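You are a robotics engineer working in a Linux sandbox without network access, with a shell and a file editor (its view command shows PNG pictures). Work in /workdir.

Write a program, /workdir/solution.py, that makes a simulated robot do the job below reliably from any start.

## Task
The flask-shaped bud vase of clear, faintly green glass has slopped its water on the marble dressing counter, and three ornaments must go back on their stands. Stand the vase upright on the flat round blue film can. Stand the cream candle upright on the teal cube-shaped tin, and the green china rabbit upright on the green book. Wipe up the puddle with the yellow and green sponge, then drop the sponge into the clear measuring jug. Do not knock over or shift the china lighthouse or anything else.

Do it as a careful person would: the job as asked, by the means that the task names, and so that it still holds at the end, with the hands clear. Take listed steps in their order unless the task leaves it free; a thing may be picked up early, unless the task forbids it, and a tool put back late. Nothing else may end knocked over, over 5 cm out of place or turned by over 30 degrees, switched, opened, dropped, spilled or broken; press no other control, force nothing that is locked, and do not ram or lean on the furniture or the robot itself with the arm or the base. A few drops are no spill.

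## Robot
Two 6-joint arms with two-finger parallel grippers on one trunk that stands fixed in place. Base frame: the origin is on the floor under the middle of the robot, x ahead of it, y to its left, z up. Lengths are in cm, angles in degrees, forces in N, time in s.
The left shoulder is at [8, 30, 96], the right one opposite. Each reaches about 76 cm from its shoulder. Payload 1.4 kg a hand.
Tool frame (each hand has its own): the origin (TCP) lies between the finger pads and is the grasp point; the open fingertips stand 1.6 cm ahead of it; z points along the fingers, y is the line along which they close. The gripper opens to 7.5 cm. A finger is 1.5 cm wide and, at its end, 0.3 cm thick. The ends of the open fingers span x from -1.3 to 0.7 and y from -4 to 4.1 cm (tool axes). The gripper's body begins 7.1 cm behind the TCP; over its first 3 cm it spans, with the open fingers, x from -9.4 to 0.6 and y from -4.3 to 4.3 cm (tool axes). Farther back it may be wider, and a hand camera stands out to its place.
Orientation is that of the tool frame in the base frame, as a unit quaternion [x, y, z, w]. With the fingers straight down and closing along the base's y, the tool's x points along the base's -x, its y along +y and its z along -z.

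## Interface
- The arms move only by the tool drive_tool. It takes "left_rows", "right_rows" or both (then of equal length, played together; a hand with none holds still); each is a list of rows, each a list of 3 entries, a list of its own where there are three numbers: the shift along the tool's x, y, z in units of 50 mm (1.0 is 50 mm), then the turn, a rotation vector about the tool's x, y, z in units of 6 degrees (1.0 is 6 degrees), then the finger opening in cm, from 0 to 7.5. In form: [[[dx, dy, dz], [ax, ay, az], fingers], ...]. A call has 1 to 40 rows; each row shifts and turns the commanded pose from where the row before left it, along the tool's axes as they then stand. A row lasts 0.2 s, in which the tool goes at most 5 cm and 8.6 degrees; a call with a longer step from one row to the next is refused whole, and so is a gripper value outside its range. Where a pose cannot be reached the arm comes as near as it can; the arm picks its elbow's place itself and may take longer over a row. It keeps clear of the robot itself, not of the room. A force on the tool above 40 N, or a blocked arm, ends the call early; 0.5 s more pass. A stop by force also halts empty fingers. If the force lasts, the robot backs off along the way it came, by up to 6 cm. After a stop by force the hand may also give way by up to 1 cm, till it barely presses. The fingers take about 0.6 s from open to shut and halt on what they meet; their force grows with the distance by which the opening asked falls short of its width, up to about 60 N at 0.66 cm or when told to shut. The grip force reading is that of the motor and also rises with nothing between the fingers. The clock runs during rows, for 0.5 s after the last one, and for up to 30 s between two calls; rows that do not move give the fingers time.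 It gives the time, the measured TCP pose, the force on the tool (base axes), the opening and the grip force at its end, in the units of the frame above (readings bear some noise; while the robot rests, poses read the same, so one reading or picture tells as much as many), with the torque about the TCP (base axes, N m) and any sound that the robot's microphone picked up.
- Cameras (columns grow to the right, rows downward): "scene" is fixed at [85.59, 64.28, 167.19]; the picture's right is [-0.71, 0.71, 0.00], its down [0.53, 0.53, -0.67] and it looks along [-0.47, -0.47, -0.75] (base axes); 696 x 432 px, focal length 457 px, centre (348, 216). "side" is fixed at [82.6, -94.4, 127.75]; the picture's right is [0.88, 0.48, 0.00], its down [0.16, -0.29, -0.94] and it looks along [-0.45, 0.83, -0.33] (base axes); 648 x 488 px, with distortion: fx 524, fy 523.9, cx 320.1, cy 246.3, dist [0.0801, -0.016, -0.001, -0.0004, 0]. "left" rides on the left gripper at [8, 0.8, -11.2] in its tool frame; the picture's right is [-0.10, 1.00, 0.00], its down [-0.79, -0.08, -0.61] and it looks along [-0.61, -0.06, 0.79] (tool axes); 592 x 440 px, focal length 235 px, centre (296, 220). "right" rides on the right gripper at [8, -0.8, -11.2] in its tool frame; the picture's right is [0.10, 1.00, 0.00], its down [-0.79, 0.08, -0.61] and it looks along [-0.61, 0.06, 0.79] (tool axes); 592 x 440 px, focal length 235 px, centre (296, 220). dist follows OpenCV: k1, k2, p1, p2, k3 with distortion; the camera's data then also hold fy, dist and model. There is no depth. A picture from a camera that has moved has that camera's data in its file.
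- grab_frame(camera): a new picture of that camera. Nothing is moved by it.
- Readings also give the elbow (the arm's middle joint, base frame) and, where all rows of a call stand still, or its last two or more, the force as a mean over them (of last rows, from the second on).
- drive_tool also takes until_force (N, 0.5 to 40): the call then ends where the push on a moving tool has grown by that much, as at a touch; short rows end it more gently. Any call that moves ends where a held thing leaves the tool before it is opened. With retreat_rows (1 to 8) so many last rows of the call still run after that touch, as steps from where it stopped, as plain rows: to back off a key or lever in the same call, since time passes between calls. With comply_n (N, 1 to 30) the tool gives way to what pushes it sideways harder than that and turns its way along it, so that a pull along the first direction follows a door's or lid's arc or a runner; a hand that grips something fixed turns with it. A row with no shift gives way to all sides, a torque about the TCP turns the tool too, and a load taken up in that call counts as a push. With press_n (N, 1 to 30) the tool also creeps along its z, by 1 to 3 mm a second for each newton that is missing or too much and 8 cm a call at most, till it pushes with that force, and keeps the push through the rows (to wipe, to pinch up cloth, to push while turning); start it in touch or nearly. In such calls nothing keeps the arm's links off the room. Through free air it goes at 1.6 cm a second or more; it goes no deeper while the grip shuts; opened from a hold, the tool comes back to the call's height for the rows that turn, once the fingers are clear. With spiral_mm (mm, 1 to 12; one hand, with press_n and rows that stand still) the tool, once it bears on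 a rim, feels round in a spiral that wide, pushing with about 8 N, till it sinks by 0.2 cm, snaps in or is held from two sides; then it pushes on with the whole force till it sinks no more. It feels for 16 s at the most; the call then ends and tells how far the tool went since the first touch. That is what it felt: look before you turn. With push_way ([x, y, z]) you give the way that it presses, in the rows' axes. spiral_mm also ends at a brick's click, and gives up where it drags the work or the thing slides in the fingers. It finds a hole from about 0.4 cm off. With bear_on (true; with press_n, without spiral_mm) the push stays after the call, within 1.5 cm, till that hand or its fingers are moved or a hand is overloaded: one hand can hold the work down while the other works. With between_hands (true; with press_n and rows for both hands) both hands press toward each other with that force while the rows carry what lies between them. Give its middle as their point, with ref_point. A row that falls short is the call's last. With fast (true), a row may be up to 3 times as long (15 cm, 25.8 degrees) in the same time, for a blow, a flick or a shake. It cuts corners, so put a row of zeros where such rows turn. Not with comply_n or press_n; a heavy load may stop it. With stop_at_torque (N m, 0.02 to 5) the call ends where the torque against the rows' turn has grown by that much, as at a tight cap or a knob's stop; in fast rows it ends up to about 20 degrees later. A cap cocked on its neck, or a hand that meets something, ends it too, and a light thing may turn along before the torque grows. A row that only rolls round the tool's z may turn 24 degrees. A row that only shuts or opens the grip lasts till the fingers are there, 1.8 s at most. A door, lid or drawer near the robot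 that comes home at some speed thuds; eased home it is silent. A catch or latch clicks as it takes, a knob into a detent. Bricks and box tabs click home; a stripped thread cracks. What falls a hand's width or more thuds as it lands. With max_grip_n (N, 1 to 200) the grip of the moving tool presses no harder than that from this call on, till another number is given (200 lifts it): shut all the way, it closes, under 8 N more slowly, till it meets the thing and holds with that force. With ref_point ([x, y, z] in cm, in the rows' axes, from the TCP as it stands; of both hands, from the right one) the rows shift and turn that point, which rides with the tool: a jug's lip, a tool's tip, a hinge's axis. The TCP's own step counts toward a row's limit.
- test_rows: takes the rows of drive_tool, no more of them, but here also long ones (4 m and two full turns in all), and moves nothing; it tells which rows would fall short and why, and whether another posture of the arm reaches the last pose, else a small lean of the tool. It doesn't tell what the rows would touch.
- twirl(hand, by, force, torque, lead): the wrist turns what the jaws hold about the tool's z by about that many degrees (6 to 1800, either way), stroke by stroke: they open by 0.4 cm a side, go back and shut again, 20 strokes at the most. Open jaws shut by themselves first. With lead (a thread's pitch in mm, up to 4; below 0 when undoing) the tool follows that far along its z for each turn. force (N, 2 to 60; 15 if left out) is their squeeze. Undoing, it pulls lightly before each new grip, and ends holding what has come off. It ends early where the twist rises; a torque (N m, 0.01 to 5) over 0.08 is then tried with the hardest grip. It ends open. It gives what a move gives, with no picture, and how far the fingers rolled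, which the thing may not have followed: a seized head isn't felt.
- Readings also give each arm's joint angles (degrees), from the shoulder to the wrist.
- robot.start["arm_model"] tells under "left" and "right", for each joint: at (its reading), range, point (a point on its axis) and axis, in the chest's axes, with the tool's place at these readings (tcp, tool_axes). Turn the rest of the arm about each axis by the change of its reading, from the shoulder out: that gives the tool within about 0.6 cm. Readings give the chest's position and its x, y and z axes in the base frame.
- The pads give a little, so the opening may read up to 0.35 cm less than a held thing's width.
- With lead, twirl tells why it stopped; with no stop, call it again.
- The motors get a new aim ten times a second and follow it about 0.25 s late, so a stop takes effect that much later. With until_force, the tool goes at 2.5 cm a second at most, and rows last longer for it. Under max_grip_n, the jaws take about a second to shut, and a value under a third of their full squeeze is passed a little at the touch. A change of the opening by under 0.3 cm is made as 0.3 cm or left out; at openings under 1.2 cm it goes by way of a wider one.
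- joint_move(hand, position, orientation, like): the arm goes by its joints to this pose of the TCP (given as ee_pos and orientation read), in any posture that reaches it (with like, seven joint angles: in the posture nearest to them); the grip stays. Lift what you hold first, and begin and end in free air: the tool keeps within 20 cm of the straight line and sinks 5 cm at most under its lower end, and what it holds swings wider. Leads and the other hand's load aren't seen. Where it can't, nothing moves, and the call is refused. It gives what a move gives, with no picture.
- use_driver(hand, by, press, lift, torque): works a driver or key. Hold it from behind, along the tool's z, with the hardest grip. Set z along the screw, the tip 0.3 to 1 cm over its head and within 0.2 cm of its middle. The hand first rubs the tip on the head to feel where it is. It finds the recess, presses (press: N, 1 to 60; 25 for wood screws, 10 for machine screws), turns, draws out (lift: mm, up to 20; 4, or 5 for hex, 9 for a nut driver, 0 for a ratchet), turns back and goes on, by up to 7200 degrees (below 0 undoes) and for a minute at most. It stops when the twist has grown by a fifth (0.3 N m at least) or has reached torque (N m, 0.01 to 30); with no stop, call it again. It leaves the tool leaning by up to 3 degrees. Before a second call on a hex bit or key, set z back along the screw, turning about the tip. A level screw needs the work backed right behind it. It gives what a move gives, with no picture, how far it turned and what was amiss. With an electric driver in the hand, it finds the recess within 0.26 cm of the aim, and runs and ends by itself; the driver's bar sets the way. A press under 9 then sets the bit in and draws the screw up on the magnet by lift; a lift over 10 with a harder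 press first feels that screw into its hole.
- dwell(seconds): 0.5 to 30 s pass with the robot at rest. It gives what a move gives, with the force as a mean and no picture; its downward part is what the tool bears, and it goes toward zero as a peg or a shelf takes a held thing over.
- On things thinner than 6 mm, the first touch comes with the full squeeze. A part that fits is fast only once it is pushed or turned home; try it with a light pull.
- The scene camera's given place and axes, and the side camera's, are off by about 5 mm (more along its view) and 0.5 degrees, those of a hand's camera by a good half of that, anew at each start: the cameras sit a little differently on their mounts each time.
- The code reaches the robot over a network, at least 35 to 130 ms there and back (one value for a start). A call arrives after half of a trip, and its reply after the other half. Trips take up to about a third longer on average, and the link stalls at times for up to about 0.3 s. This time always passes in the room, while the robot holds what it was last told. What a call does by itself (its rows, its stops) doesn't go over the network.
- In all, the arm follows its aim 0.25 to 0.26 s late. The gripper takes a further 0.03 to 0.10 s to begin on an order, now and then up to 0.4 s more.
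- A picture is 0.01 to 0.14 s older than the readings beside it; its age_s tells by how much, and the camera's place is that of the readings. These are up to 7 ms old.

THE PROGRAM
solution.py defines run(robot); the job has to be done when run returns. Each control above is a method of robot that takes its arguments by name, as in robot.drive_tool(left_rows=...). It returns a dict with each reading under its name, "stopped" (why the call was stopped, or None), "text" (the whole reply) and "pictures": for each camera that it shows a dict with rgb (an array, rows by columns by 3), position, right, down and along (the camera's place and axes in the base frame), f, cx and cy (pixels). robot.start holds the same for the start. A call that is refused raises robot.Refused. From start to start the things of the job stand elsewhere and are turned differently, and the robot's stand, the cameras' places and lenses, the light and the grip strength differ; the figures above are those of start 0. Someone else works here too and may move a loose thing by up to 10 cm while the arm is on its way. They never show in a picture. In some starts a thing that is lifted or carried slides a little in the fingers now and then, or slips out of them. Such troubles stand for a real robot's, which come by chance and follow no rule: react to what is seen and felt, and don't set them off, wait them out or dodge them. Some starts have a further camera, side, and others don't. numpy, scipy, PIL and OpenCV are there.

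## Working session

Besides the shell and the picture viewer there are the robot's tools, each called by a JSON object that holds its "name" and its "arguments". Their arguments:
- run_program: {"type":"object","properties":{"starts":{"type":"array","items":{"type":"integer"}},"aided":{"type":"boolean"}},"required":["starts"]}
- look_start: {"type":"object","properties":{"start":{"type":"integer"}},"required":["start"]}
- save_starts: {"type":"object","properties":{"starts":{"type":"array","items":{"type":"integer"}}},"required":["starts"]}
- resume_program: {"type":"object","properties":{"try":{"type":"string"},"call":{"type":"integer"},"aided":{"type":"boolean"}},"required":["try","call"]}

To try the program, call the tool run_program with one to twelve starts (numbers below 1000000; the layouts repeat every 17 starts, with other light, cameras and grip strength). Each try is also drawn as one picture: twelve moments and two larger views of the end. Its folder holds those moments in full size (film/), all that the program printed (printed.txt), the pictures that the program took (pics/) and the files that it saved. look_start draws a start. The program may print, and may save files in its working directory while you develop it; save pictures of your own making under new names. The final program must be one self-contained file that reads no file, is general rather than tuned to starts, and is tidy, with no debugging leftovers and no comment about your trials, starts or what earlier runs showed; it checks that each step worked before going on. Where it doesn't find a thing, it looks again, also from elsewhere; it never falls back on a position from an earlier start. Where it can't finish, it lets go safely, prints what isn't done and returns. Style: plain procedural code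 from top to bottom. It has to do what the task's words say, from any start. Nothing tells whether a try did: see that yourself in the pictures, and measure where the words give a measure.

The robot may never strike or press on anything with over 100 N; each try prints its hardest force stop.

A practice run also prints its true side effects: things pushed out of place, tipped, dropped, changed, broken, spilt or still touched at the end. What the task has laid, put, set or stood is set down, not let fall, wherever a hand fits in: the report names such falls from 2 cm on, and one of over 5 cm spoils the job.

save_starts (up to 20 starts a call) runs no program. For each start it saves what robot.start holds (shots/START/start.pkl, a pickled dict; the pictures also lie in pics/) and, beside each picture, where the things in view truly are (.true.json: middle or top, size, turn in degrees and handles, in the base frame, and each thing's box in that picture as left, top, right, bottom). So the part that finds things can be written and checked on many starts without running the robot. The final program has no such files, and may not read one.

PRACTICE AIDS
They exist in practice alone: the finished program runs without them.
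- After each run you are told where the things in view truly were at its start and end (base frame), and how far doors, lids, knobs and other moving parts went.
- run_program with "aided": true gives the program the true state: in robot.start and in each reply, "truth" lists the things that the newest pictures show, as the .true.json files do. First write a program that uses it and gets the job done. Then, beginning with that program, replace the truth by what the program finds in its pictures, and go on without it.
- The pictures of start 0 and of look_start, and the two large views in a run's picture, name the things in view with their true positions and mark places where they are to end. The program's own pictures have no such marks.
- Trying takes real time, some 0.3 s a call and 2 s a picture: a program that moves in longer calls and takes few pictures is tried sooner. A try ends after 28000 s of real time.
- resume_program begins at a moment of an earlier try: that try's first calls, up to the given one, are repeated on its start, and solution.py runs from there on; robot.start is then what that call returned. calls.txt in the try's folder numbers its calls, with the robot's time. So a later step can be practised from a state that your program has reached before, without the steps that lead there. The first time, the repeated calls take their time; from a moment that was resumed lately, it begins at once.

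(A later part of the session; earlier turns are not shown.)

View /workdir/view/ends0.png

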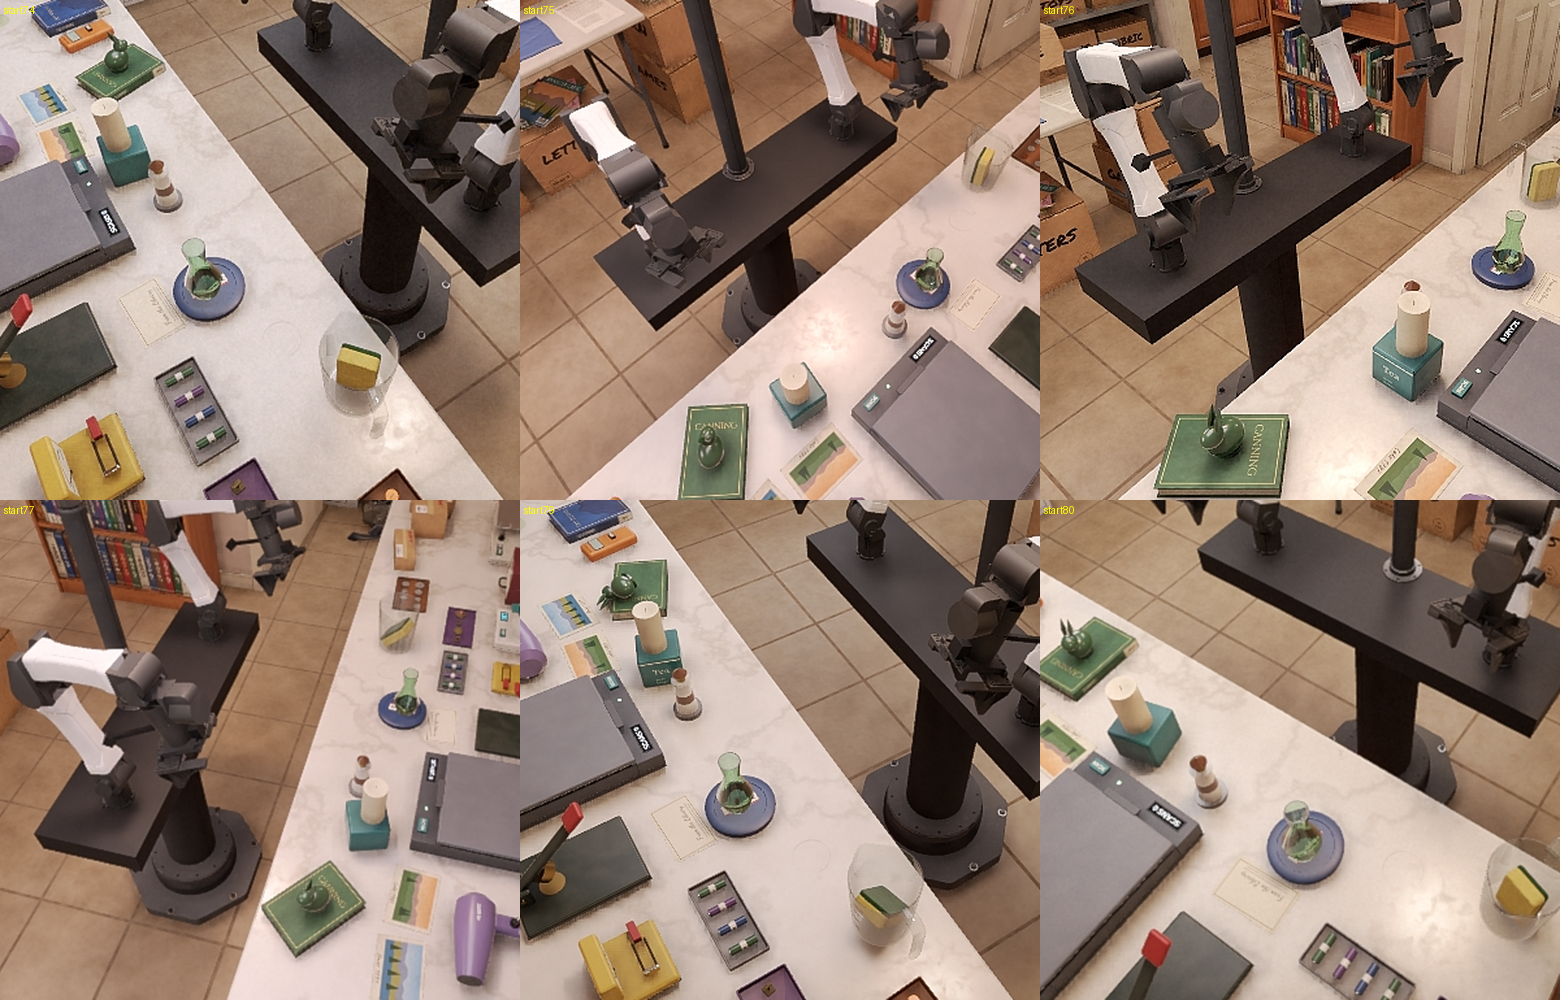

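View /workdir/view/ends1.png

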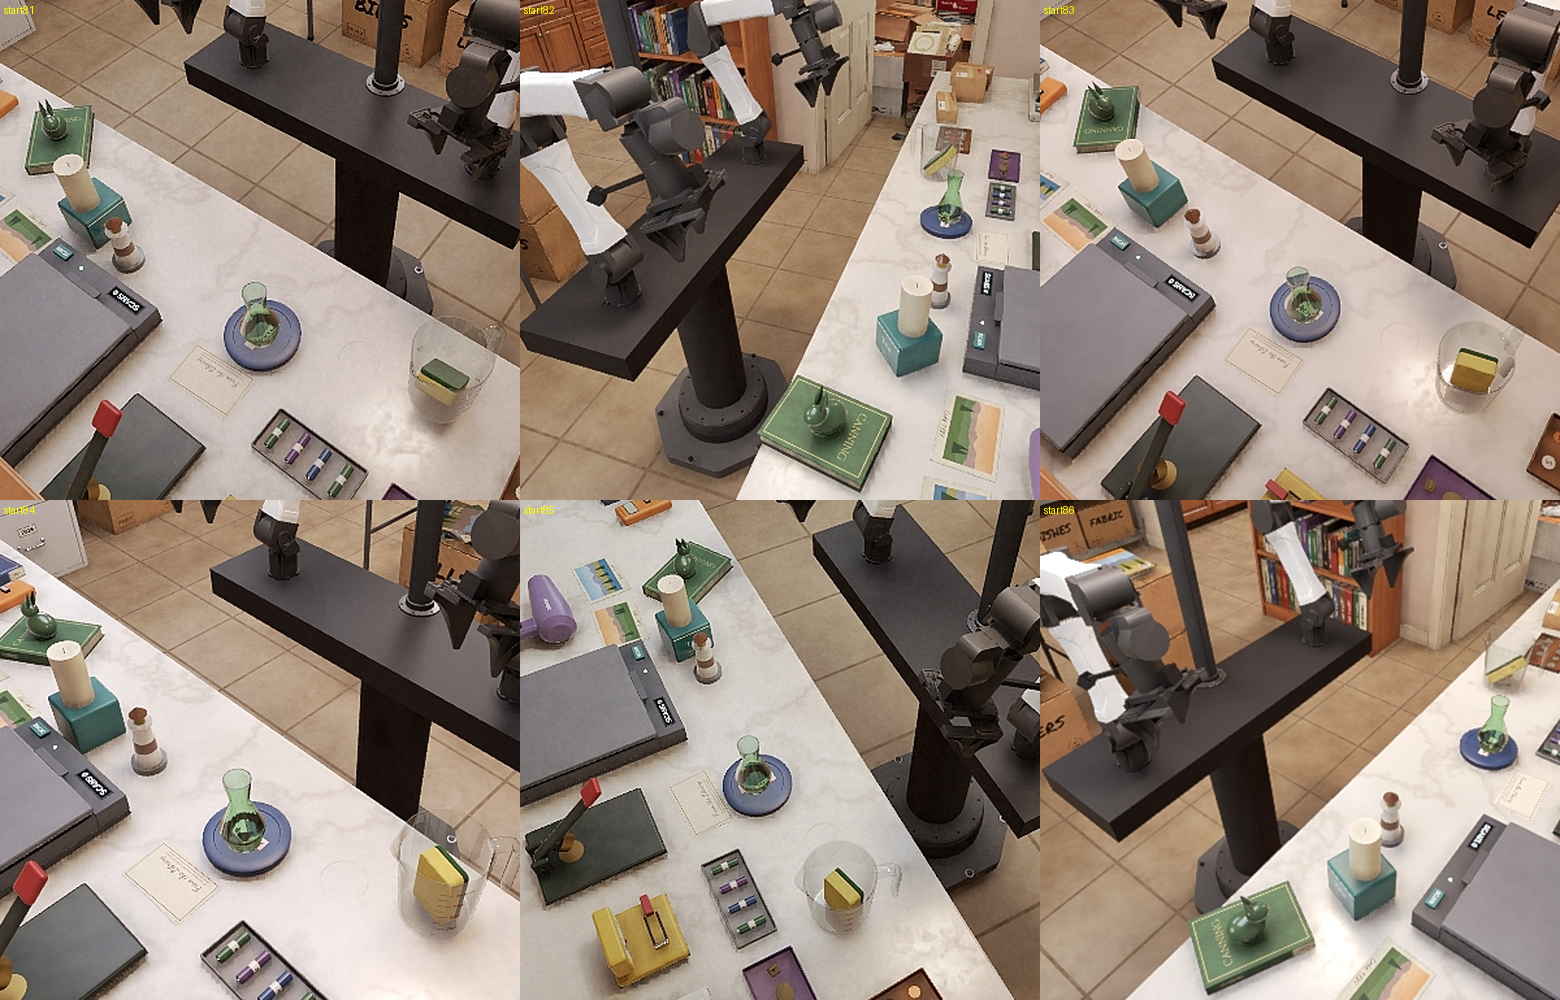

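```bash
cd /workdir; cmp solution.py dev/final_v1.py
```

```text
(no output)
```

{"name": "run_program", "arguments": {"starts": [87,88,89,90,611207,722318,833429,944531,155642,266753,377864,488975]}}

```text
start 87: the program ran to its end; ended at 247 s after 200 calls; force stops 0; side effects: none; picture: runs/021_start87/film.png
truly, at the start (base frame, cm): green glass bud vase middle [50.5, -9.3, 87.5], turned 105.0 degrees; film can middle [65.0, 12.0, 82.0], turned 0.0 degrees; pillar candle middle [48.7, -21.7, 86.0], turned -167.0 degrees; tea tin middle [60.6, -28.0, 85.0], turned 149.0 degrees; china rabbit middle [46.6, -30.7, 86.0], turned -160.0 degrees; book middle [52.6, -55.3, 82.3], turned 151.0 degrees; sponge middle [53.3, 25.1, 82.7]; measuring jug middle [55.3, 44.1, 88.3], turned -9.0 degrees; china lighthouse middle [60.5, -6.2, 87.3], turned -174.0 degrees; penny coin middle [58.0, 59.0, 81.5], turned -78.0 degrees; photo scanner scan key middle [75.0, -26.0, 86.4], slid to -0.0 (shut 0.0, open 0.4); nickel coin middle [62.6, 59.2, 81.5], turned 8.0 degrees; penlight battery middle [77.0, 28.8, 82.1], turned 0.0 degrees; penlight battery middle [77.0, 32.8, 82.1], turned 0.0 degrees; battery tray middle [77.0, 31.0, 81.6], turned -90.0 degrees; penlight battery middle [77.0, 24.8, 82.1], turned 0.0 degrees
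truly, at the end (base frame, cm): green glass bud vase middle [65.6, 12.0, 89.4], turned 104.0 degrees; film can middle [65.0, 12.0, 82.0], turned 0.0 degrees; pillar candle middle [60.9, -28.3, 94.0], turned -113.0 degrees; tea tin middle [60.6, -28.0, 85.0], turned 149.0 degrees; china rabbit middle [52.8, -55.3, 88.5], turned -158.0 degrees; book middle [52.6, -55.3, 82.3], turned 151.0 degrees; sponge middle [54.4, 44.2, 86.0]; measuring jug middle [55.3, 44.1, 88.3], turned -9.0 degrees; china lighthouse middle [60.5, -6.2, 87.3], turned -174.0 degrees
truly, parts that move: photo scanner scan key slides from 0 (shut) to 4 (open) mm: -0 at the start, -0 to -0 on the way, -0 at the end; keepsakes top drawer slides from 0 (shut) to 360 (open) mm: 0 at the start, 0 to 0 on the way, 0 at the end; photo scanner lamp carriage slides from 0 (shut) to 230 (open) mm: 0 at the start, 0 to 0 on the way, 0 at the end; photo scanner lid turns from 0 (shut) to 100 (open) degrees: -0 at the start, -0 to -0 on the way, -0 at the end; packing top drawer slides from 0 (shut) to 360 (open) mm: 0 at the start, 0 to 0 on the way, 0 at the end; moisture meter power key slides from 0 (shut) to 4 (open) mm: -0 at the start, -0 to -0 on the way, -0 at the end
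All done.

start 88: the program ran to its end; ended at 258 s after 206 calls; force stops 0; side effects: none; picture: runs/021_start88/film.png
truly, at the start (base frame, cm): green glass bud vase middle [48.6, -2.3, 87.5], turned -137.0 degrees; film can middle [60.0, 17.0, 82.0], turned 0.0 degrees; pillar candle middle [46.8, -14.8, 86.0], turned -149.0 degrees; tea tin middle [56.6, -25.5, 85.0], turned -112.0 degrees; china rabbit middle [44.3, -31.3, 86.0], turned 179.0 degrees; book middle [50.3, -52.8, 82.3], turned 118.0 degrees; sponge middle [41.9, 26.2, 82.7]; measuring jug middle [52.1, 41.3, 88.3], turned -7.0 degrees; china lighthouse middle [62.1, -3.7, 87.3], turned -39.0 degrees; photo scanner scan key middle [70.0, -21.0, 86.4], slid to -0.0 (shut 0.0, open 0.4); mounted photo middle [70.5, -36.0, 81.1], turned -93.0 degrees; mounted photo middle [70.0, -52.0, 81.1], turned -87.0 degrees; keepsakes top drawer middle [59.8, -2.5, 66.6], slid to 0.0 (shut 0.0, open 36.0); penny coin middle [53.0, 64.0, 81.5], turned -78.0 degrees; moisture meter power key middle [51.8, -70.2, 84.2], slid to -0.0 (shut 0.0, open 0.4); penlight battery middle [72.0, 29.8, 82.1], turned 0.0 degrees
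truly, at the end (base frame, cm): green glass bud vase middle [60.6, 16.9, 89.4], turned -136.0 degrees; film can middle [60.0, 17.0, 82.0], turned 0.0 degrees; pillar candle middle [57.1, -25.6, 94.0], turned -149.0 degrees; tea tin middle [56.6, -25.5, 85.0], turned -112.0 degrees; china rabbit middle [50.8, -53.1, 88.5], turned 179.0 degrees; book middle [50.3, -52.8, 82.3], turned 117.0 degrees; sponge middle [49.4, 41.0, 86.2]; measuring jug middle [52.1, 41.3, 88.3], turned -7.0 degrees; china lighthouse middle [62.1, -3.7, 87.3], turned -39.0 degrees
truly, parts that move: photo scanner scan key slides from 0 (shut) to 4 (open) mm: -0 at the start, -0 to -0 on the way, -0 at the end; keepsakes top drawer slides from 0 (shut) to 360 (open) mm: 0 at the start, 0 to 0 on the way, 0 at the end; moisture meter power key slides from 0 (shut) to 4 (open) mm: -0 at the start, -0 to -0 on the way, -0 at the end; photo scanner lamp carriage slides from 0 (shut) to 230 (open) mm: 0 at the start, 0 to 0 on the way, 0 at the end; photo scanner lid turns from 0 (shut) to 100 (open) degrees: -0 at the start, -0 to -0 on the way, -0 at the end; hair dryer switch turns from 0 (shut) to 100 (open) degrees: 0 at the start, 0 to 0 on the way, 0 at the end; packing top drawer slides from 0 (shut) to 360 (open) mm: 0 at the start, 0 to 0 on the way, 0 at the end
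All done.

start 89: the program ran to its end; ended at 293 s after 220 calls; force stops 0; side effects: none; picture: runs/021_start89/film.png
truly, at the start (base frame, cm): green glass bud vase middle [55.6, 0.4, 87.5], turned -51.0 degrees; film can middle [58.5, 21.2, 82.0], turned -175.0 degrees; pillar candle middle [43.1, -5.9, 86.0], turned -29.0 degrees; tea tin middle [61.0, -23.0, 85.0], turned 0.0 degrees; china rabbit middle [50.1, -23.1, 86.0], turned 81.0 degrees; book middle [51.0, -46.9, 82.3], turned -82.0 degrees; sponge middle [44.8, 30.5, 82.7]; measuring jug middle [53.9, 48.2, 88.3], turned -152.0 degrees; china lighthouse middle [54.2, -10.5, 87.3], turned -1.0 degrees; photo scanner scan key middle [70.0, -21.0, 86.4], slid to -0.0 (shut 0.0, open 0.4); mounted photo middle [70.5, -36.0, 81.1], turned -93.0 degrees; penlight battery middle [72.0, 29.8, 82.1], turned 0.0 degrees; penlight battery middle [72.0, 33.8, 82.1], turned 0.0 degrees; battery tray middle [72.0, 36.0, 81.6], turned -90.0 degrees; penlight battery middle [72.0, 37.8, 82.1], turned 0.0 degrees; penlight battery middle [72.0, 41.8, 82.1], turned 0.0 degrees
truly, at the end (base frame, cm): green glass bud vase middle [59.0, 21.4, 89.4], turned -51.0 degrees; film can middle [58.5, 21.2, 82.0], turned -175.0 degrees; pillar candle middle [61.6, -23.2, 94.0], turned -29.0 degrees; tea tin middle [61.0, -23.0, 85.0], turned 0.0 degrees; china rabbit middle [50.3, -47.4, 88.5], turned 83.0 degrees; book middle [51.0, -46.9, 82.3], turned -82.0 degrees; sponge middle [54.6, 48.4, 86.2]; measuring jug middle [53.9, 48.2, 88.3], turned -151.0 degrees; china lighthouse middle [54.2, -10.5, 87.3], turned -1.0 degrees
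truly, parts that move: photo scanner scan key slides from 0 (shut) to 4 (open) mm: -0 at the start, -0 to -0 on the way, -0 at the end; photo scanner lamp carriage slides from 0 (shut) to 230 (open) mm: 0 at the start, 0 to 0 on the way, 0 at the end; keepsakes top drawer slides from 0 (shut) to 360 (open) mm: 0 at the start, 0 to 0 on the way, 0 at the end; photo scanner lid turns from 0 (shut) to 100 (open) degrees: -0 at the start, -0 to -0 on the way, -0 at the end; hair dryer switch turns from 0 (shut) to 100 (open) degrees: 0 at the start, 0 to 0 on the way, 0 at the end; moisture meter power key slides from 0 (shut) to 4 (open) mm: -0 at the start, -0 to -0 on the way, -0 at the end; packing top drawer slides from 0 (shut) to 360 (open) mm: 0 at the start, 0 to 0 on the way, 0 at the end
All done.

start 90: the program ran to its end; ended at 276 s after 215 calls; force stops 0; side effects: none; picture: runs/021_start90/film.png
truly, at the start (base frame, cm): green glass bud vase middle [54.3, -1.0, 87.5], turned 16.0 degrees; film can middle [59.3, 19.7, 82.0], turned 95.0 degrees; pillar candle middle [43.6, -2.5, 86.0], turned 167.0 degrees; tea tin middle [59.5, -23.2, 85.0], turned 95.0 degrees; china rabbit middle [43.7, -16.6, 86.0], turned 126.0 degrees; book middle [52.7, -40.0, 82.3], turned -51.0 degrees; sponge middle [42.6, 21.3, 82.7]; measuring jug middle [57.2, 50.2, 88.3], turned 3.0 degrees; china lighthouse middle [57.7, -11.3, 87.3], turned -173.0 degrees; photo scanner scan key middle [70.0, -21.0, 86.4], slid to -0.0 (shut 0.0, open 0.4); mounted photo middle [70.5, -36.0, 81.1], turned -93.0 degrees; penlight battery middle [72.0, 29.8, 82.1], turned 0.0 degrees; penlight battery middle [72.0, 33.8, 82.1], turned 0.0 degrees;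 battery tray middle [72.0, 36.0, 81.6], turned -90.0 degrees; penlight battery middle [72.0, 37.8, 82.1], turned 0.0 degrees; penlight battery middle [72.0, 41.8, 82.1], turned 0.0 degrees
truly, at the end (base frame, cm): green glass bud vase middle [60.0, 19.4, 89.4], turned 26.0 degrees; film can middle [59.3, 19.7, 82.0], turned 95.0 degrees; pillar candle middle [60.1, -23.1, 94.0], turned 167.0 degrees; tea tin middle [59.5, -23.2, 85.0], turned 95.0 degrees; china rabbit middle [53.1, -40.1, 88.5], turned 117.0 degrees; book middle [52.7, -40.0, 82.3], turned -51.0 degrees; sponge middle [55.9, 49.2, 86.2]; measuring jug middle [57.2, 50.2, 88.3], turned 3.0 degrees; china lighthouse middle [57.7, -11.3, 87.3], turned -173.0 degrees
truly, parts that move: photo scanner scan key slides from 0 (shut) to 4 (open) mm: -0 at the start, -0 to -0 on the way, -0 at the end; photo scanner lamp carriage slides from 0 (shut) to 230 (open) mm: 0 at the start, 0 to 0 on the way, 0 at the end; keepsakes top drawer slides from 0 (shut) to 360 (open) mm: 0 at the start, 0 to 0 on the way, 0 at the end; photo scanner lid turns from 0 (shut) to 100 (open) degrees: -0 at the start, -0 to -0 on the way, -0 at the end; hair dryer switch turns from 0 (shut) to 100 (open) degrees: 0 at the start, 0 to 0 on the way, 0 at the end; keepsakes second drawer slides from 0 (shut) to 360 (open) mm: 0 at the start, 0 to 0 on the way, 0 at the end; moisture meter power key slides from 0 (shut) to 4 (open) mm: -0 at the start, -0 to -0 on the way, -0 at the end; packing top drawer slides from 0 (shut) to 360 (open) mm: 0 at the start, 0 to 0 on the way, 0 at the end
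All done.

start 611207: the program ran to its end; ended at 414 s after 279 calls; force stops 0; side effects: candle tipped; candle on the floor; candle was dropped, not set down; picture: runs/021_start611207/film.png
truly, at the start (base frame, cm): green glass bud vase middle [46.8, -3.2, 87.5], turned 150.0 degrees; film can middle [60.0, 17.0, 82.0], turned 0.0 degrees; pillar candle middle [41.6, -14.2, 86.0], turned 8.0 degrees; tea tin middle [60.8, -20.3, 85.0], turned 82.0 degrees; china rabbit middle [49.9, -21.6, 86.0], turned -101.0 degrees; book middle [51.0, -50.7, 82.3], turned -73.0 degrees; sponge middle [46.2, 31.1, 82.7]; measuring jug middle [48.4, 48.5, 88.3], turned 75.0 degrees; china lighthouse middle [57.7, -7.2, 87.3], turned -90.0 degrees; photo scanner scan key middle [70.0, -21.0, 86.4], slid to -0.0 (shut 0.0, open 0.4); mounted photo middle [70.5, -36.0, 81.1], turned -93.0 degrees; penlight battery middle [72.0, 29.8, 82.1], turned 0.0 degrees; penlight battery middle [72.0, 33.8, 82.1], turned 0.0 degrees; battery tray middle [72.0, 36.0, 81.6], turned -90.0 degrees; penlight battery middle [72.0, 37.8, 82.1], turned 0.0 degrees; penlight battery middle [72.0, 41.8, 82.1], turned 0.0 degrees
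truly, at the end (base frame, cm): green glass bud vase middle [60.6, 16.5, 89.4], turned 151.0 degrees; film can middle [60.0, 17.0, 82.0], turned 0.0 degrees; pillar candle middle [32.1, -18.5, 2.6], turned 173.0 degrees; tea tin middle [60.8, -20.3, 85.0], turned 82.0 degrees; china rabbit middle [50.5, -50.9, 88.5], turned -100.0 degrees; book middle [51.0, -50.7, 82.3], turned -73.0 degrees; sponge middle [48.2, 47.3, 85.9]; measuring jug middle [48.4, 48.5, 88.3], turned 75.0 degrees; china lighthouse middle [57.7, -7.2, 87.3], turned -90.0 degrees
truly, parts that move: photo scanner scan key slides from 0 (shut) to 4 (open) mm: -0 at the start, -0 to -0 on the way, -0 at the end; keepsakes top drawer slides from 0 (shut) to 360 (open) mm: 0 at the start, 0 to 0 on the way, 0 at the end; photo scanner lamp carriage slides from 0 (shut) to 230 (open) mm: 0 at the start, 0 to 0 on the way, 0 at the end; photo scanner lid turns from 0 (shut) to 100 (open) degrees: -0 at the start, -0 to -0 on the way, -0 at the end; moisture meter power key slides from 0 (shut) to 4 (open) mm: -0 at the start, -0 to -0 on the way, -0 at the end; packing top drawer slides from 0 (shut) to 360 (open) mm: 0 at the start, 0 to 0 on the way, 0 at the end
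Not done: the candle is not seen on the tin

start 722318: the program ran to its end; ended at 258 s after 209 calls; force stops 0; side effects: none; picture: runs/021_start722318/film.png
truly, at the start (base frame, cm): green glass bud vase middle [54.3, -1.0, 87.5], turned 16.0 degrees; film can middle [59.3, 19.7, 82.0], turned 95.0 degrees; pillar candle middle [43.6, -2.5, 86.0], turned 167.0 degrees; tea tin middle [59.5, -23.2, 85.0], turned 95.0 degrees; china rabbit middle [43.7, -16.6, 86.0], turned 126.0 degrees; book middle [52.7, -40.0, 82.3], turned -51.0 degrees; sponge middle [42.6, 21.3, 82.7]; measuring jug middle [57.2, 50.2, 88.3], turned 3.0 degrees; china lighthouse middle [57.7, -11.3, 87.3], turned -173.0 degrees; photo scanner scan key middle [70.0, -21.0, 86.4], slid to -0.0 (shut 0.0, open 0.4); mounted photo middle [70.5, -36.0, 81.1], turned -93.0 degrees; penlight battery middle [72.0, 29.8, 82.1], turned 0.0 degrees; penlight battery middle [72.0, 33.8, 82.1], turned 0.0 degrees; battery tray middle [72.0, 36.0, 81.6], turned -90.0 degrees; penlight battery middle [72.0, 37.8, 82.1], turned 0.0 degrees; penlight battery middle [72.0, 41.8, 82.1], turned 0.0 degrees
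truly, at the end (base frame, cm): green glass bud vase middle [60.1, 19.7, 89.4], turned 15.0 degrees; film can middle [59.3, 19.7, 82.0], turned 95.0 degrees; pillar candle middle [60.3, -23.2, 94.0], turned 167.0 degrees; tea tin middle [59.5, -23.2, 85.0], turned 95.0 degrees; china rabbit middle [53.0, -40.5, 88.5], turned 116.0 degrees; book middle [52.7, -40.0, 82.3], turned -51.0 degrees; sponge middle [55.7, 48.7, 86.2]; measuring jug middle [57.2, 50.2, 88.3], turned 3.0 degrees; china lighthouse middle [57.7, -11.3, 87.3], turned -173.0 degrees
truly, parts that move: photo scanner scan key slides from 0 (shut) to 4 (open) mm: -0 at the start, -0 to -0 on the way, -0 at the end; keepsakes top drawer slides from 0 (shut) to 360 (open) mm: 0 at the start, 0 to 0 on the way, 0 at the end; photo scanner lamp carriage slides from 0 (shut) to 230 (open) mm: 0 at the start, 0 to 0 on the way, 0 at the end; photo scanner lid turns from 0 (shut) to 100 (open) degrees: -0 at the start, -0 to -0 on the way, -0 at the end; hair dryer switch turns from 0 (shut) to 100 (open) degrees: 0 at the start, 0 to 0 on the way, 0 at the end; keepsakes second drawer slides from 0 (shut) to 360 (open) mm: 0 at the start, 0 to 0 on the way, 0 at the end; packing top drawer slides from 0 (shut) to 360 (open) mm: 0 at the start, 0 to 0 on the way, 0 at the end
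All done.

start 833429: the program ran to its end; ended at 257 s after 205 calls; force stops 0; side effects: none; picture: runs/021_start833429/film.png
truly, at the start (base frame, cm): green glass bud vase middle [55.6, 0.4, 87.5], turned -51.0 degrees; film can middle [58.5, 21.2, 82.0], turned -175.0 degrees; pillar candle middle [43.1, -5.9, 86.0], turned -29.0 degrees; tea tin middle [61.0, -23.0, 85.0], turned 0.0 degrees; china rabbit middle [50.1, -23.1, 86.0], turned 81.0 degrees; book middle [51.0, -46.9, 82.3], turned -82.0 degrees; sponge middle [44.8, 30.5, 82.7]; measuring jug middle [53.9, 48.2, 88.3], turned -152.0 degrees; china lighthouse middle [54.2, -10.5, 87.3], turned -1.0 degrees; photo scanner scan key middle [70.0, -21.0, 86.4], slid to -0.0 (shut 0.0, open 0.4); mounted photo middle [70.5, -36.0, 81.1], turned -93.0 degrees; penlight battery middle [72.0, 29.8, 82.1], turned 0.0 degrees; penlight battery middle [72.0, 33.8, 82.1], turned 0.0 degrees; battery tray middle [72.0, 36.0, 81.6], turned -90.0 degrees; penlight battery middle [72.0, 37.8, 82.1], turned 0.0 degrees; penlight battery middle [72.0, 41.8, 82.1], turned 0.0 degrees
truly, at the end (base frame, cm): green glass bud vase middle [59.7, 21.2, 89.4], turned -51.0 degrees; film can middle [58.5, 21.2, 82.0], turned -175.0 degrees; pillar candle middle [61.4, -22.9, 94.0], turned -28.0 degrees; tea tin middle [61.0, -23.0, 85.0], turned 0.0 degrees; china rabbit middle [50.9, -47.2, 88.5], turned 82.0 degrees; book middle [51.0, -46.9, 82.3], turned -82.0 degrees; sponge middle [54.1, 47.9, 86.2]; measuring jug middle [53.9, 48.2, 88.3], turned -152.0 degrees; china lighthouse middle [54.2, -10.5, 87.3], turned -1.0 degrees
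truly, parts that move: photo scanner scan key slides from 0 (shut) to 4 (open) mm: -0 at the start, -0 to -0 on the way, -0 at the end; photo scanner lamp carriage slides from 0 (shut) to 230 (open) mm: 0 at the start, 0 to 0 on the way, 0 at the end; keepsakes top drawer slides from 0 (shut) to 360 (open) mm: 0 at the start, 0 to 0 on the way, 0 at the end; photo scanner lid turns from 0 (shut) to 100 (open) degrees: -0 at the start, -0 to -0 on the way, -0 at the end; hair dryer switch turns from 0 (shut) to 100 (open) degrees: 0 at the start, 0 to 0 on the way, 0 at the end; packing top drawer slides from 0 (shut) to 360 (open) mm: 0 at the start, 0 to 0 on the way, 0 at the end
All done.

start 944531: the program ran to its end; ended at 259 s after 199 calls; force stops 0; side effects: none; picture: runs/021_start944531/film.png
truly, at the start (base frame, cm): green glass bud vase middle [62.0, 5.4, 87.5], turned 93.0 degrees; film can middle [65.0, 17.0, 82.0], turned 0.0 degrees; pillar candle middle [54.6, -2.9, 86.0], turned 168.0 degrees; tea tin middle [63.0, -23.3, 85.0], turned 158.0 degrees; china rabbit middle [48.7, -21.5, 86.0], turned 84.0 degrees; book middle [57.8, -50.1, 82.3], turned -24.0 degrees; sponge middle [50.4, 25.2, 82.7]; measuring jug middle [54.5, 50.9, 88.3], turned 90.0 degrees; china lighthouse middle [63.4, -10.6, 87.3], turned 81.0 degrees; photo scanner scan key middle [75.0, -21.0, 86.4], slid to -0.0 (shut 0.0, open 0.4); mounted photo middle [75.5, -36.0, 81.1], turned -93.0 degrees; penlight battery middle [77.0, 29.8, 82.1], turned 0.0 degrees; penlight battery middle [77.0, 33.8, 82.1], turned 0.0 degrees; battery tray middle [77.0, 36.0, 81.6], turned -90.0 degrees; penlight battery middle [77.0, 37.8, 82.1], turned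 0.0 degrees; penny coin middle [58.0, 64.0, 81.5], turned -78.0 degrees
truly, at the end (base frame, cm): green glass bud vase middle [65.8, 16.8, 89.4], turned 95.0 degrees; film can middle [65.0, 17.0, 82.0], turned 0.0 degrees; pillar candle middle [63.4, -23.5, 94.0], turned 168.0 degrees; tea tin middle [63.0, -23.3, 85.0], turned 157.0 degrees; china rabbit middle [57.8, -50.7, 88.5], turned 65.0 degrees; book middle [57.8, -50.1, 82.3], turned -24.0 degrees; sponge middle [53.0, 48.8, 86.2]; measuring jug middle [54.5, 50.9, 88.3], turned 90.0 degrees; china lighthouse middle [63.4, -10.6, 87.3], turned 81.0 degrees
truly, parts that move: photo scanner scan key slides from 0 (shut) to 4 (open) mm: -0 at the start, -0 to -0 on the way, -0 at the end; keepsakes top drawer slides from 0 (shut) to 360 (open) mm: 0 at the start, 0 to 0 on the way, 0 at the end; photo scanner lamp carriage slides from 0 (shut) to 230 (open) mm: 0 at the start, 0 to 0 on the way, 0 at the end; photo scanner lid turns from 0 (shut) to 100 (open) degrees: -0 at the start, -0 to -0 on the way, -0 at the end; hair dryer switch turns from 0 (shut) to 100 (open) degrees: 0 at the start, 0 to 0 on the way, 0 at the end; moisture meter power key slides from 0 (shut) to 4 (open) mm: -0 at the start, -0 to -0 on the way, -0 at the end; packing top drawer slides from 0 (shut) to 360 (open) mm: 0 at the start, 0 to 0 on the way, 0 at the end
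All done.

start 155642: the program ran to its end; ended at 275 s after 215 calls; force stops 0; side effects: sale tin was pushed out of place; picture: runs/021_start155642/film.png
truly, at the start (base frame, cm): green glass bud vase middle [54.4, -12.8, 87.5], turned 109.0 degrees; film can middle [53.9, 9.9, 82.0], turned 178.0 degrees; pillar candle middle [40.9, -9.8, 86.0], turned -97.0 degrees; tea tin middle [52.9, -30.4, 85.0], turned 170.0 degrees; china rabbit middle [40.2, -26.8, 86.0], turned -159.0 degrees; book middle [48.4, -49.6, 82.3], turned 48.0 degrees; sponge middle [41.6, 24.3, 82.7]; measuring jug middle [42.2, 48.4, 88.3], turned 144.0 degrees; china lighthouse middle [56.2, -3.2, 87.3], turned 168.0 degrees; penlight battery middle [67.0, 29.8, 82.1], turned 0.0 degrees; penlight battery middle [67.0, 33.8, 82.1], turned 0.0 degrees; battery tray middle [67.0, 36.0, 81.6], turned -90.0 degrees; penlight battery middle [67.0, 37.8, 82.1], turned 0.0 degrees; penlight battery middle [67.0, 41.8, 82.1], turned 0.0 degrees; certificate card middle [66.0, 15.0, 81.2], turned -86.0 degrees; certificate card middle [66.0, 15.0, 81.1], turned -90.0 degrees
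truly, at the end (base frame, cm): green glass bud vase middle [53.9, 10.3, 89.4], turned 119.0 degrees; film can middle [53.9, 9.9, 82.0], turned 177.0 degrees; pillar candle middle [57.9, -43.3, 94.0], turned -84.0 degrees; tea tin middle [58.4, -43.4, 85.0], turned -141.0 degrees; china rabbit middle [49.0, -50.1, 88.5], turned -160.0 degrees; book middle [48.4, -49.7, 82.3], turned 48.0 degrees; sponge middle [44.6, 47.3, 86.2]; measuring jug middle [42.2, 48.4, 88.3], turned 144.0 degrees; china lighthouse middle [56.2, -3.2, 87.3], turned 168.0 degrees
truly, parts that move: photo scanner scan key slides from 0 (shut) to 4 (open) mm: -0 at the start, -0 to -0 on the way, -0 at the end; photo scanner lamp carriage slides from 0 (shut) to 230 (open) mm: 0 at the start, 0 to 0 on the way, 0 at the end; keepsakes top drawer slides from 0 (shut) to 360 (open) mm: 0 at the start, 0 to 0 on the way, 0 at the end; photo scanner lid turns from 0 (shut) to 100 (open) degrees: -0 at the start, -0 to -0 on the way, -0 at the end; hair dryer switch turns from 0 (shut) to 100 (open) degrees: 0 at the start, 0 to 0 on the way, 0 at the end; moisture meter power key slides from 0 (shut) to 4 (open) mm: -0 at the start, -0 to -0 on the way, -0 at the end; packing top drawer slides from 0 (shut) to 360 (open) mm: 0 at the start, 0 to 0 on the way, 0 at the end
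All done.

start 266753: the program ran to its end; ended at 251 s after 204 calls; force stops 0; side effects: none; picture: runs/021_start266753/film.png
truly, at the start (base frame, cm): green glass bud vase middle [46.8, -3.2, 87.5], turned 150.0 degrees; film can middle [60.0, 17.0, 82.0], turned 0.0 degrees; pillar candle middle [41.6, -14.2, 86.0], turned 8.0 degrees; tea tin middle [60.8, -20.3, 85.0], turned 82.0 degrees; china rabbit middle [49.9, -21.6, 86.0], turned -101.0 degrees; book middle [51.0, -50.7, 82.3], turned -73.0 degrees; sponge middle [46.2, 31.1, 82.7]; measuring jug middle [48.4, 48.5, 88.3], turned 75.0 degrees; china lighthouse middle [57.7, -7.2, 87.3], turned -90.0 degrees; photo scanner scan key middle [70.0, -21.0, 86.4], slid to -0.0 (shut 0.0, open 0.4); mounted photo middle [70.5, -36.0, 81.1], turned -93.0 degrees; penlight battery middle [72.0, 29.8, 82.1], turned 0.0 degrees; penlight battery middle [72.0, 33.8, 82.1], turned 0.0 degrees; battery tray middle [72.0, 36.0, 81.6], turned -90.0 degrees; penlight battery middle [72.0, 37.8, 82.1], turned 0.0 degrees; penlight battery middle [72.0, 41.8, 82.1], turned 0.0 degrees
truly, at the end (base frame, cm): green glass bud vase middle [61.0, 17.0, 89.4], turned 145.0 degrees; film can middle [60.0, 17.0, 82.0], turned 0.0 degrees; pillar candle middle [61.6, -20.4, 94.0], turned 8.0 degrees; tea tin middle [60.8, -20.3, 85.0], turned 83.0 degrees; china rabbit middle [50.7, -51.1, 88.5], turned -101.0 degrees; book middle [51.0, -50.7, 82.3], turned -73.0 degrees; sponge middle [48.3, 47.4, 86.0]; measuring jug middle [48.4, 48.5, 88.3], turned 75.0 degrees; china lighthouse middle [57.7, -7.2, 87.3], turned -90.0 degrees
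truly, parts that move: photo scanner scan key slides from 0 (shut) to 4 (open) mm: -0 at the start, -0 to -0 on the way, -0 at the end; keepsakes top drawer slides from 0 (shut) to 360 (open) mm: 0 at the start, 0 to 0 on the way, 0 at the end; photo scanner lamp carriage slides from 0 (shut) to 230 (open) mm: 0 at the start, 0 to 0 on the way, 0 at the end; photo scanner lid turns from 0 (shut) to 100 (open) degrees: -0 at the start, -0 to -0 on the way, -0 at the end; hair dryer switch turns from 0 (shut) to 100 (open) degrees: 0 at the start, 0 to 0 on the way, 0 at the end; moisture meter power key slides from 0 (shut) to 4 (open) mm: -0 at the start, -0 to -0 on the way, -0 at the end; packing top drawer slides from 0 (shut) to 360 (open) mm: 0 at the start, 0 to 0 on the way, 0 at the end
All done.

start 377864: the program ran to its end; ended at 250 s after 201 calls; force stops 0; side effects: none; picture: runs/021_start377864/film.png
truly, at the start (base frame, cm): green glass bud vase middle [54.3, -1.0, 87.5], turned 16.0 degrees; film can middle [59.3, 19.7, 82.0], turned 95.0 degrees; pillar candle middle [43.6, -2.5, 86.0], turned 167.0 degrees; tea tin middle [59.5, -23.2, 85.0], turned 95.0 degrees; china rabbit middle [43.7, -16.6, 86.0], turned 126.0 degrees; book middle [52.7, -40.0, 82.3], turned -51.0 degrees; sponge middle [42.6, 21.3, 82.7]; measuring jug middle [57.2, 50.2, 88.3], turned 3.0 degrees; china lighthouse middle [57.7, -11.3, 87.3], turned -173.0 degrees; photo scanner scan key middle [70.0, -21.0, 86.4], slid to -0.0 (shut 0.0, open 0.4); mounted photo middle [70.5, -36.0, 81.1], turned -93.0 degrees; penlight battery middle [72.0, 29.8, 82.1], turned 0.0 degrees; penlight battery middle [72.0, 33.8, 82.1], turned 0.0 degrees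; battery tray middle [72.0, 36.0, 81.6], turned -90.0 degrees; penlight battery middle [72.0, 37.8, 82.1], turned 0.0 degrees; penlight battery middle [72.0, 41.8, 82.1], turned 0.0 degrees
truly, at the end (base frame, cm): green glass bud vase middle [59.9, 19.7, 89.4], turned 14.0 degrees; film can middle [59.3, 19.7, 82.0], turned 95.0 degrees; pillar candle middle [59.8, -23.3, 94.0], turned 167.0 degrees; tea tin middle [59.5, -23.2, 85.0], turned 95.0 degrees; china rabbit middle [52.5, -40.6, 88.5], turned 116.0 degrees; book middle [52.7, -40.0, 82.3], turned -51.0 degrees; sponge middle [55.1, 49.2, 86.2]; measuring jug middle [57.2, 50.2, 88.3], turned 3.0 degrees; china lighthouse middle [57.7, -11.3, 87.3], turned -173.0 degrees
truly, parts that move: photo scanner scan key slides from 0 (shut) to 4 (open) mm: -0 at the start, -0 to -0 on the way, -0 at the end; keepsakes top drawer slides from 0 (shut) to 360 (open) mm: 0 at the start, 0 to 0 on the way, 0 at the end; photo scanner lamp carriage slides from 0 (shut) to 230 (open) mm: 0 at the start, 0 to 0 on the way, 0 at the end; photo scanner lid turns from 0 (shut) to 100 (open) degrees: -0 at the start, -0 to -0 on the way, -0 at the end; hair dryer switch turns from 0 (shut) to 100 (open) degrees: 0 at the start, 0 to 0 on the way, 0 at the end; keepsakes second drawer slides from 0 (shut) to 360 (open) mm: 0 at the start, 0 to 0 on the way, 0 at the end; moisture meter power key slides from 0 (shut) to 4 (open) mm: -0 at the start, -0 to -0 on the way, -0 at the end; packing top drawer slides from 0 (shut) to 360 (open) mm: 0 at the start, 0 to 0 on the way, 0 at the end
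All done.

start 488975: the program ran to its end; ended at 272 s after 201 calls; force stops 0; side effects: none; picture: runs/021_start488975/film.png
truly, at the start (base frame, cm): green glass bud vase middle [55.6, 0.4, 87.5], turned -51.0 degrees; film can middle [58.5, 21.2, 82.0], turned -175.0 degrees; pillar candle middle [43.1, -5.9, 86.0], turned -29.0 degrees; tea tin middle [61.0, -23.0, 85.0], turned 0.0 degrees; china rabbit middle [50.1, -23.1, 86.0], turned 81.0 degrees; book middle [51.0, -46.9, 82.3], turned -82.0 degrees; sponge middle [44.8, 30.5, 82.7]; measuring jug middle [53.9, 48.2, 88.3], turned -152.0 degrees; china lighthouse middle [54.2, -10.5, 87.3], turned -1.0 degrees; photo scanner scan key middle [70.0, -21.0, 86.4], slid to -0.0 (shut 0.0, open 0.4); mounted photo middle [70.5, -36.0, 81.1], turned -93.0 degrees; penlight battery middle [72.0, 29.8, 82.1], turned 0.0 degrees; penlight battery middle [72.0, 33.8, 82.1], turned 0.0 degrees; battery tray middle [72.0, 36.0, 81.6], turned -90.0 degrees; penlight battery middle [72.0, 37.8, 82.1], turned 0.0 degrees; penlight battery middle [72.0, 41.8, 82.1], turned 0.0 degrees
truly, at the end (base frame, cm): green glass bud vase middle [59.1, 20.9, 89.4], turned -50.0 degrees; film can middle [58.5, 21.2, 82.0], turned -175.0 degrees; pillar candle middle [61.6, -22.9, 94.0], turned -29.0 degrees; tea tin middle [61.0, -23.0, 85.0], turned 0.0 degrees; china rabbit middle [50.8, -47.4, 88.5], turned 86.0 degrees; book middle [51.0, -46.9, 82.3], turned -82.0 degrees; sponge middle [55.4, 49.6, 86.2]; measuring jug middle [53.9, 48.2, 88.3], turned -152.0 degrees; china lighthouse middle [54.2, -10.5, 87.3], turned -1.0 degrees
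truly, parts that move: photo scanner scan key slides from 0 (shut) to 4 (open) mm: -0 at the start, -0 to -0 on the way, -0 at the end; photo scanner lamp carriage slides from 0 (shut) to 230 (open) mm: 0 at the start, 0 to 0 on the way, 0 at the end; keepsakes top drawer slides from 0 (shut) to 360 (open) mm: 0 at the start, 0 to 0 on the way, 0 at the end; photo scanner lid turns from 0 (shut) to 100 (open) degrees: -0 at the start, -0 to -0 on the way, -0 at the end; keepsakes second drawer slides from 0 (shut) to 360 (open) mm: 0 at the start, 0 to 0 on the way, 0 at the end; hair dryer switch turns from 0 (shut) to 100 (open) degrees: 0 at the start, 0 to 0 on the way, 0 at the end; moisture meter power key slides from 0 (shut) to 4 (open) mm: -0 at the start, -0 to -0 on the way, -0 at the end; packing top drawer slides from 0 (shut) to 360 (open) mm: 0 at the start, 0 to 0 on the way, 0 at the end
All done.
```

```bash
cd /workdir; cat dev/rp2.py; cat dev/mklooks.py; cat dev/build.sh; ls dev
```

```text
"""rp2.py OUT RUN:call[:cams] ..  overlays (with the robot mask in blue) for several runs"""
import sys
from replay import *
from multiprocessing import Pool
def one(a):
    run,k,*c=a.split(':'); k=int(k); ims=[]
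    def hook(m,kk,views):
        if kk==k:
            for v in views:
                if c and v['camera'][:2] not in c[0]: continue
                im=overlay(m,v); e=cv2.Canny(v['robot']*255,50,100)>0; im[e]=(0,120,255)
                cv2.putText(im,a,(4,16),0,.5,(255,255,0)); ims.append(im[:432,:592])
    play(run,k,hook); return ims
if __name__=='__main__':
    with Pool(2) as p: ims=sum(p.map(one,sys.argv[2:],1),[])
    C.save(sys.argv[1],C.grid(ims,2))
"""mklooks.py RUN..: the state at the entry of every look, for offline tests of the perception (looks/RUN.pkl)"""
from replay import *
from multiprocessing import Pool
import copy,os
def one(run):
    if os.path.exists(f'looks/{run}.pkl'): return
    m=module(f'/workdir/runs/{run}/solution.py'); log=pickle.load(open(f'/workdir/runs/{run}/log.pkl','rb')); out=[]; look=m.look
    def spy(*cams):
        st=copy.deepcopy(dict(belief=m.belief,memory={x:y for x,y in m.memory.items() if x not in('sights','wet')},holding=m.holding,mount=m.mount,reading={x:y for x,y in m.reading.items() if x not in('pictures','truth')}))
        k=len(m._LOG); views=look(*cams); out.append((k,len(m._LOG),st,copy.deepcopy(m._TRUE))); return views
    m.look=spy; so=sys.stdout
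    try: m.run(Replay(log))
    except Stop: pass
    sys.stdout=so; pickle.dump(out,open(f'looks/{run}.pkl','wb')); print(run,len(out),flush=True)
def restore(m,st,T):
    for s in st: getattr(m,s).clear(); getattr(m,s).update(copy.deepcopy(st[s]))
    m.memory['sights']={n:{} for n in m.SHAPES}; m.memory['wet']=[]; m._TRUE.clear(); m._TRUE.update(T)
def feed(m,log,a,b,swap=None):
    pics={log[k][1]['camera']:log[k][2]['pictures'][log[k][1]['camera']] for k in range(a,b)}
    pics.update(swap or {})
    m.grab=lambda cams:[m.make_view(c,pics[c]) for c in cams]
    return list(pics)
if __name__=='__main__':
    with Pool(2) as p: p.map(one,sys.argv[1:],1)
cd /workdir
cat src/[a-z]_*.py dev/tail.py > dev/sol.py
cat src/[a-z]_*.py | grep -v '#DBG' > dev/final.py
bench
bench.py
bench_make.py
bench_show.py
build.sh
calib.py
common.py
crop.py
crop2.py
crop3.py
dump.py
events.py
exp.py
final.py
final_v1.py
fit0.py
gather.py
gather2.py
geo.py
good.pkl
holds.pkl
keep.pkl
kin.py
lay.py
looks
mklooks.py
models.py
raw.py
rect.py
replay.py
rp2.py
slides.py
slips.py
snap.py
sol.py
sol_b.py
sol_old.py
spoil.py
stats.py
stats2.pkl
sub.py
summ.py
t.py
t_candle.py
t_dbg.py
t_expo.py
t_face.py
t_find.py
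t_left.py
t_lie.py
t_plan.py
t_pud.py
t_rect.py
t_rel.py
t_same.py
t_scene.py
t_sheet.py
t_survey.py
t_swing.py
t_way.py
t_wet.py
tail.py
track.py
viz.py
```

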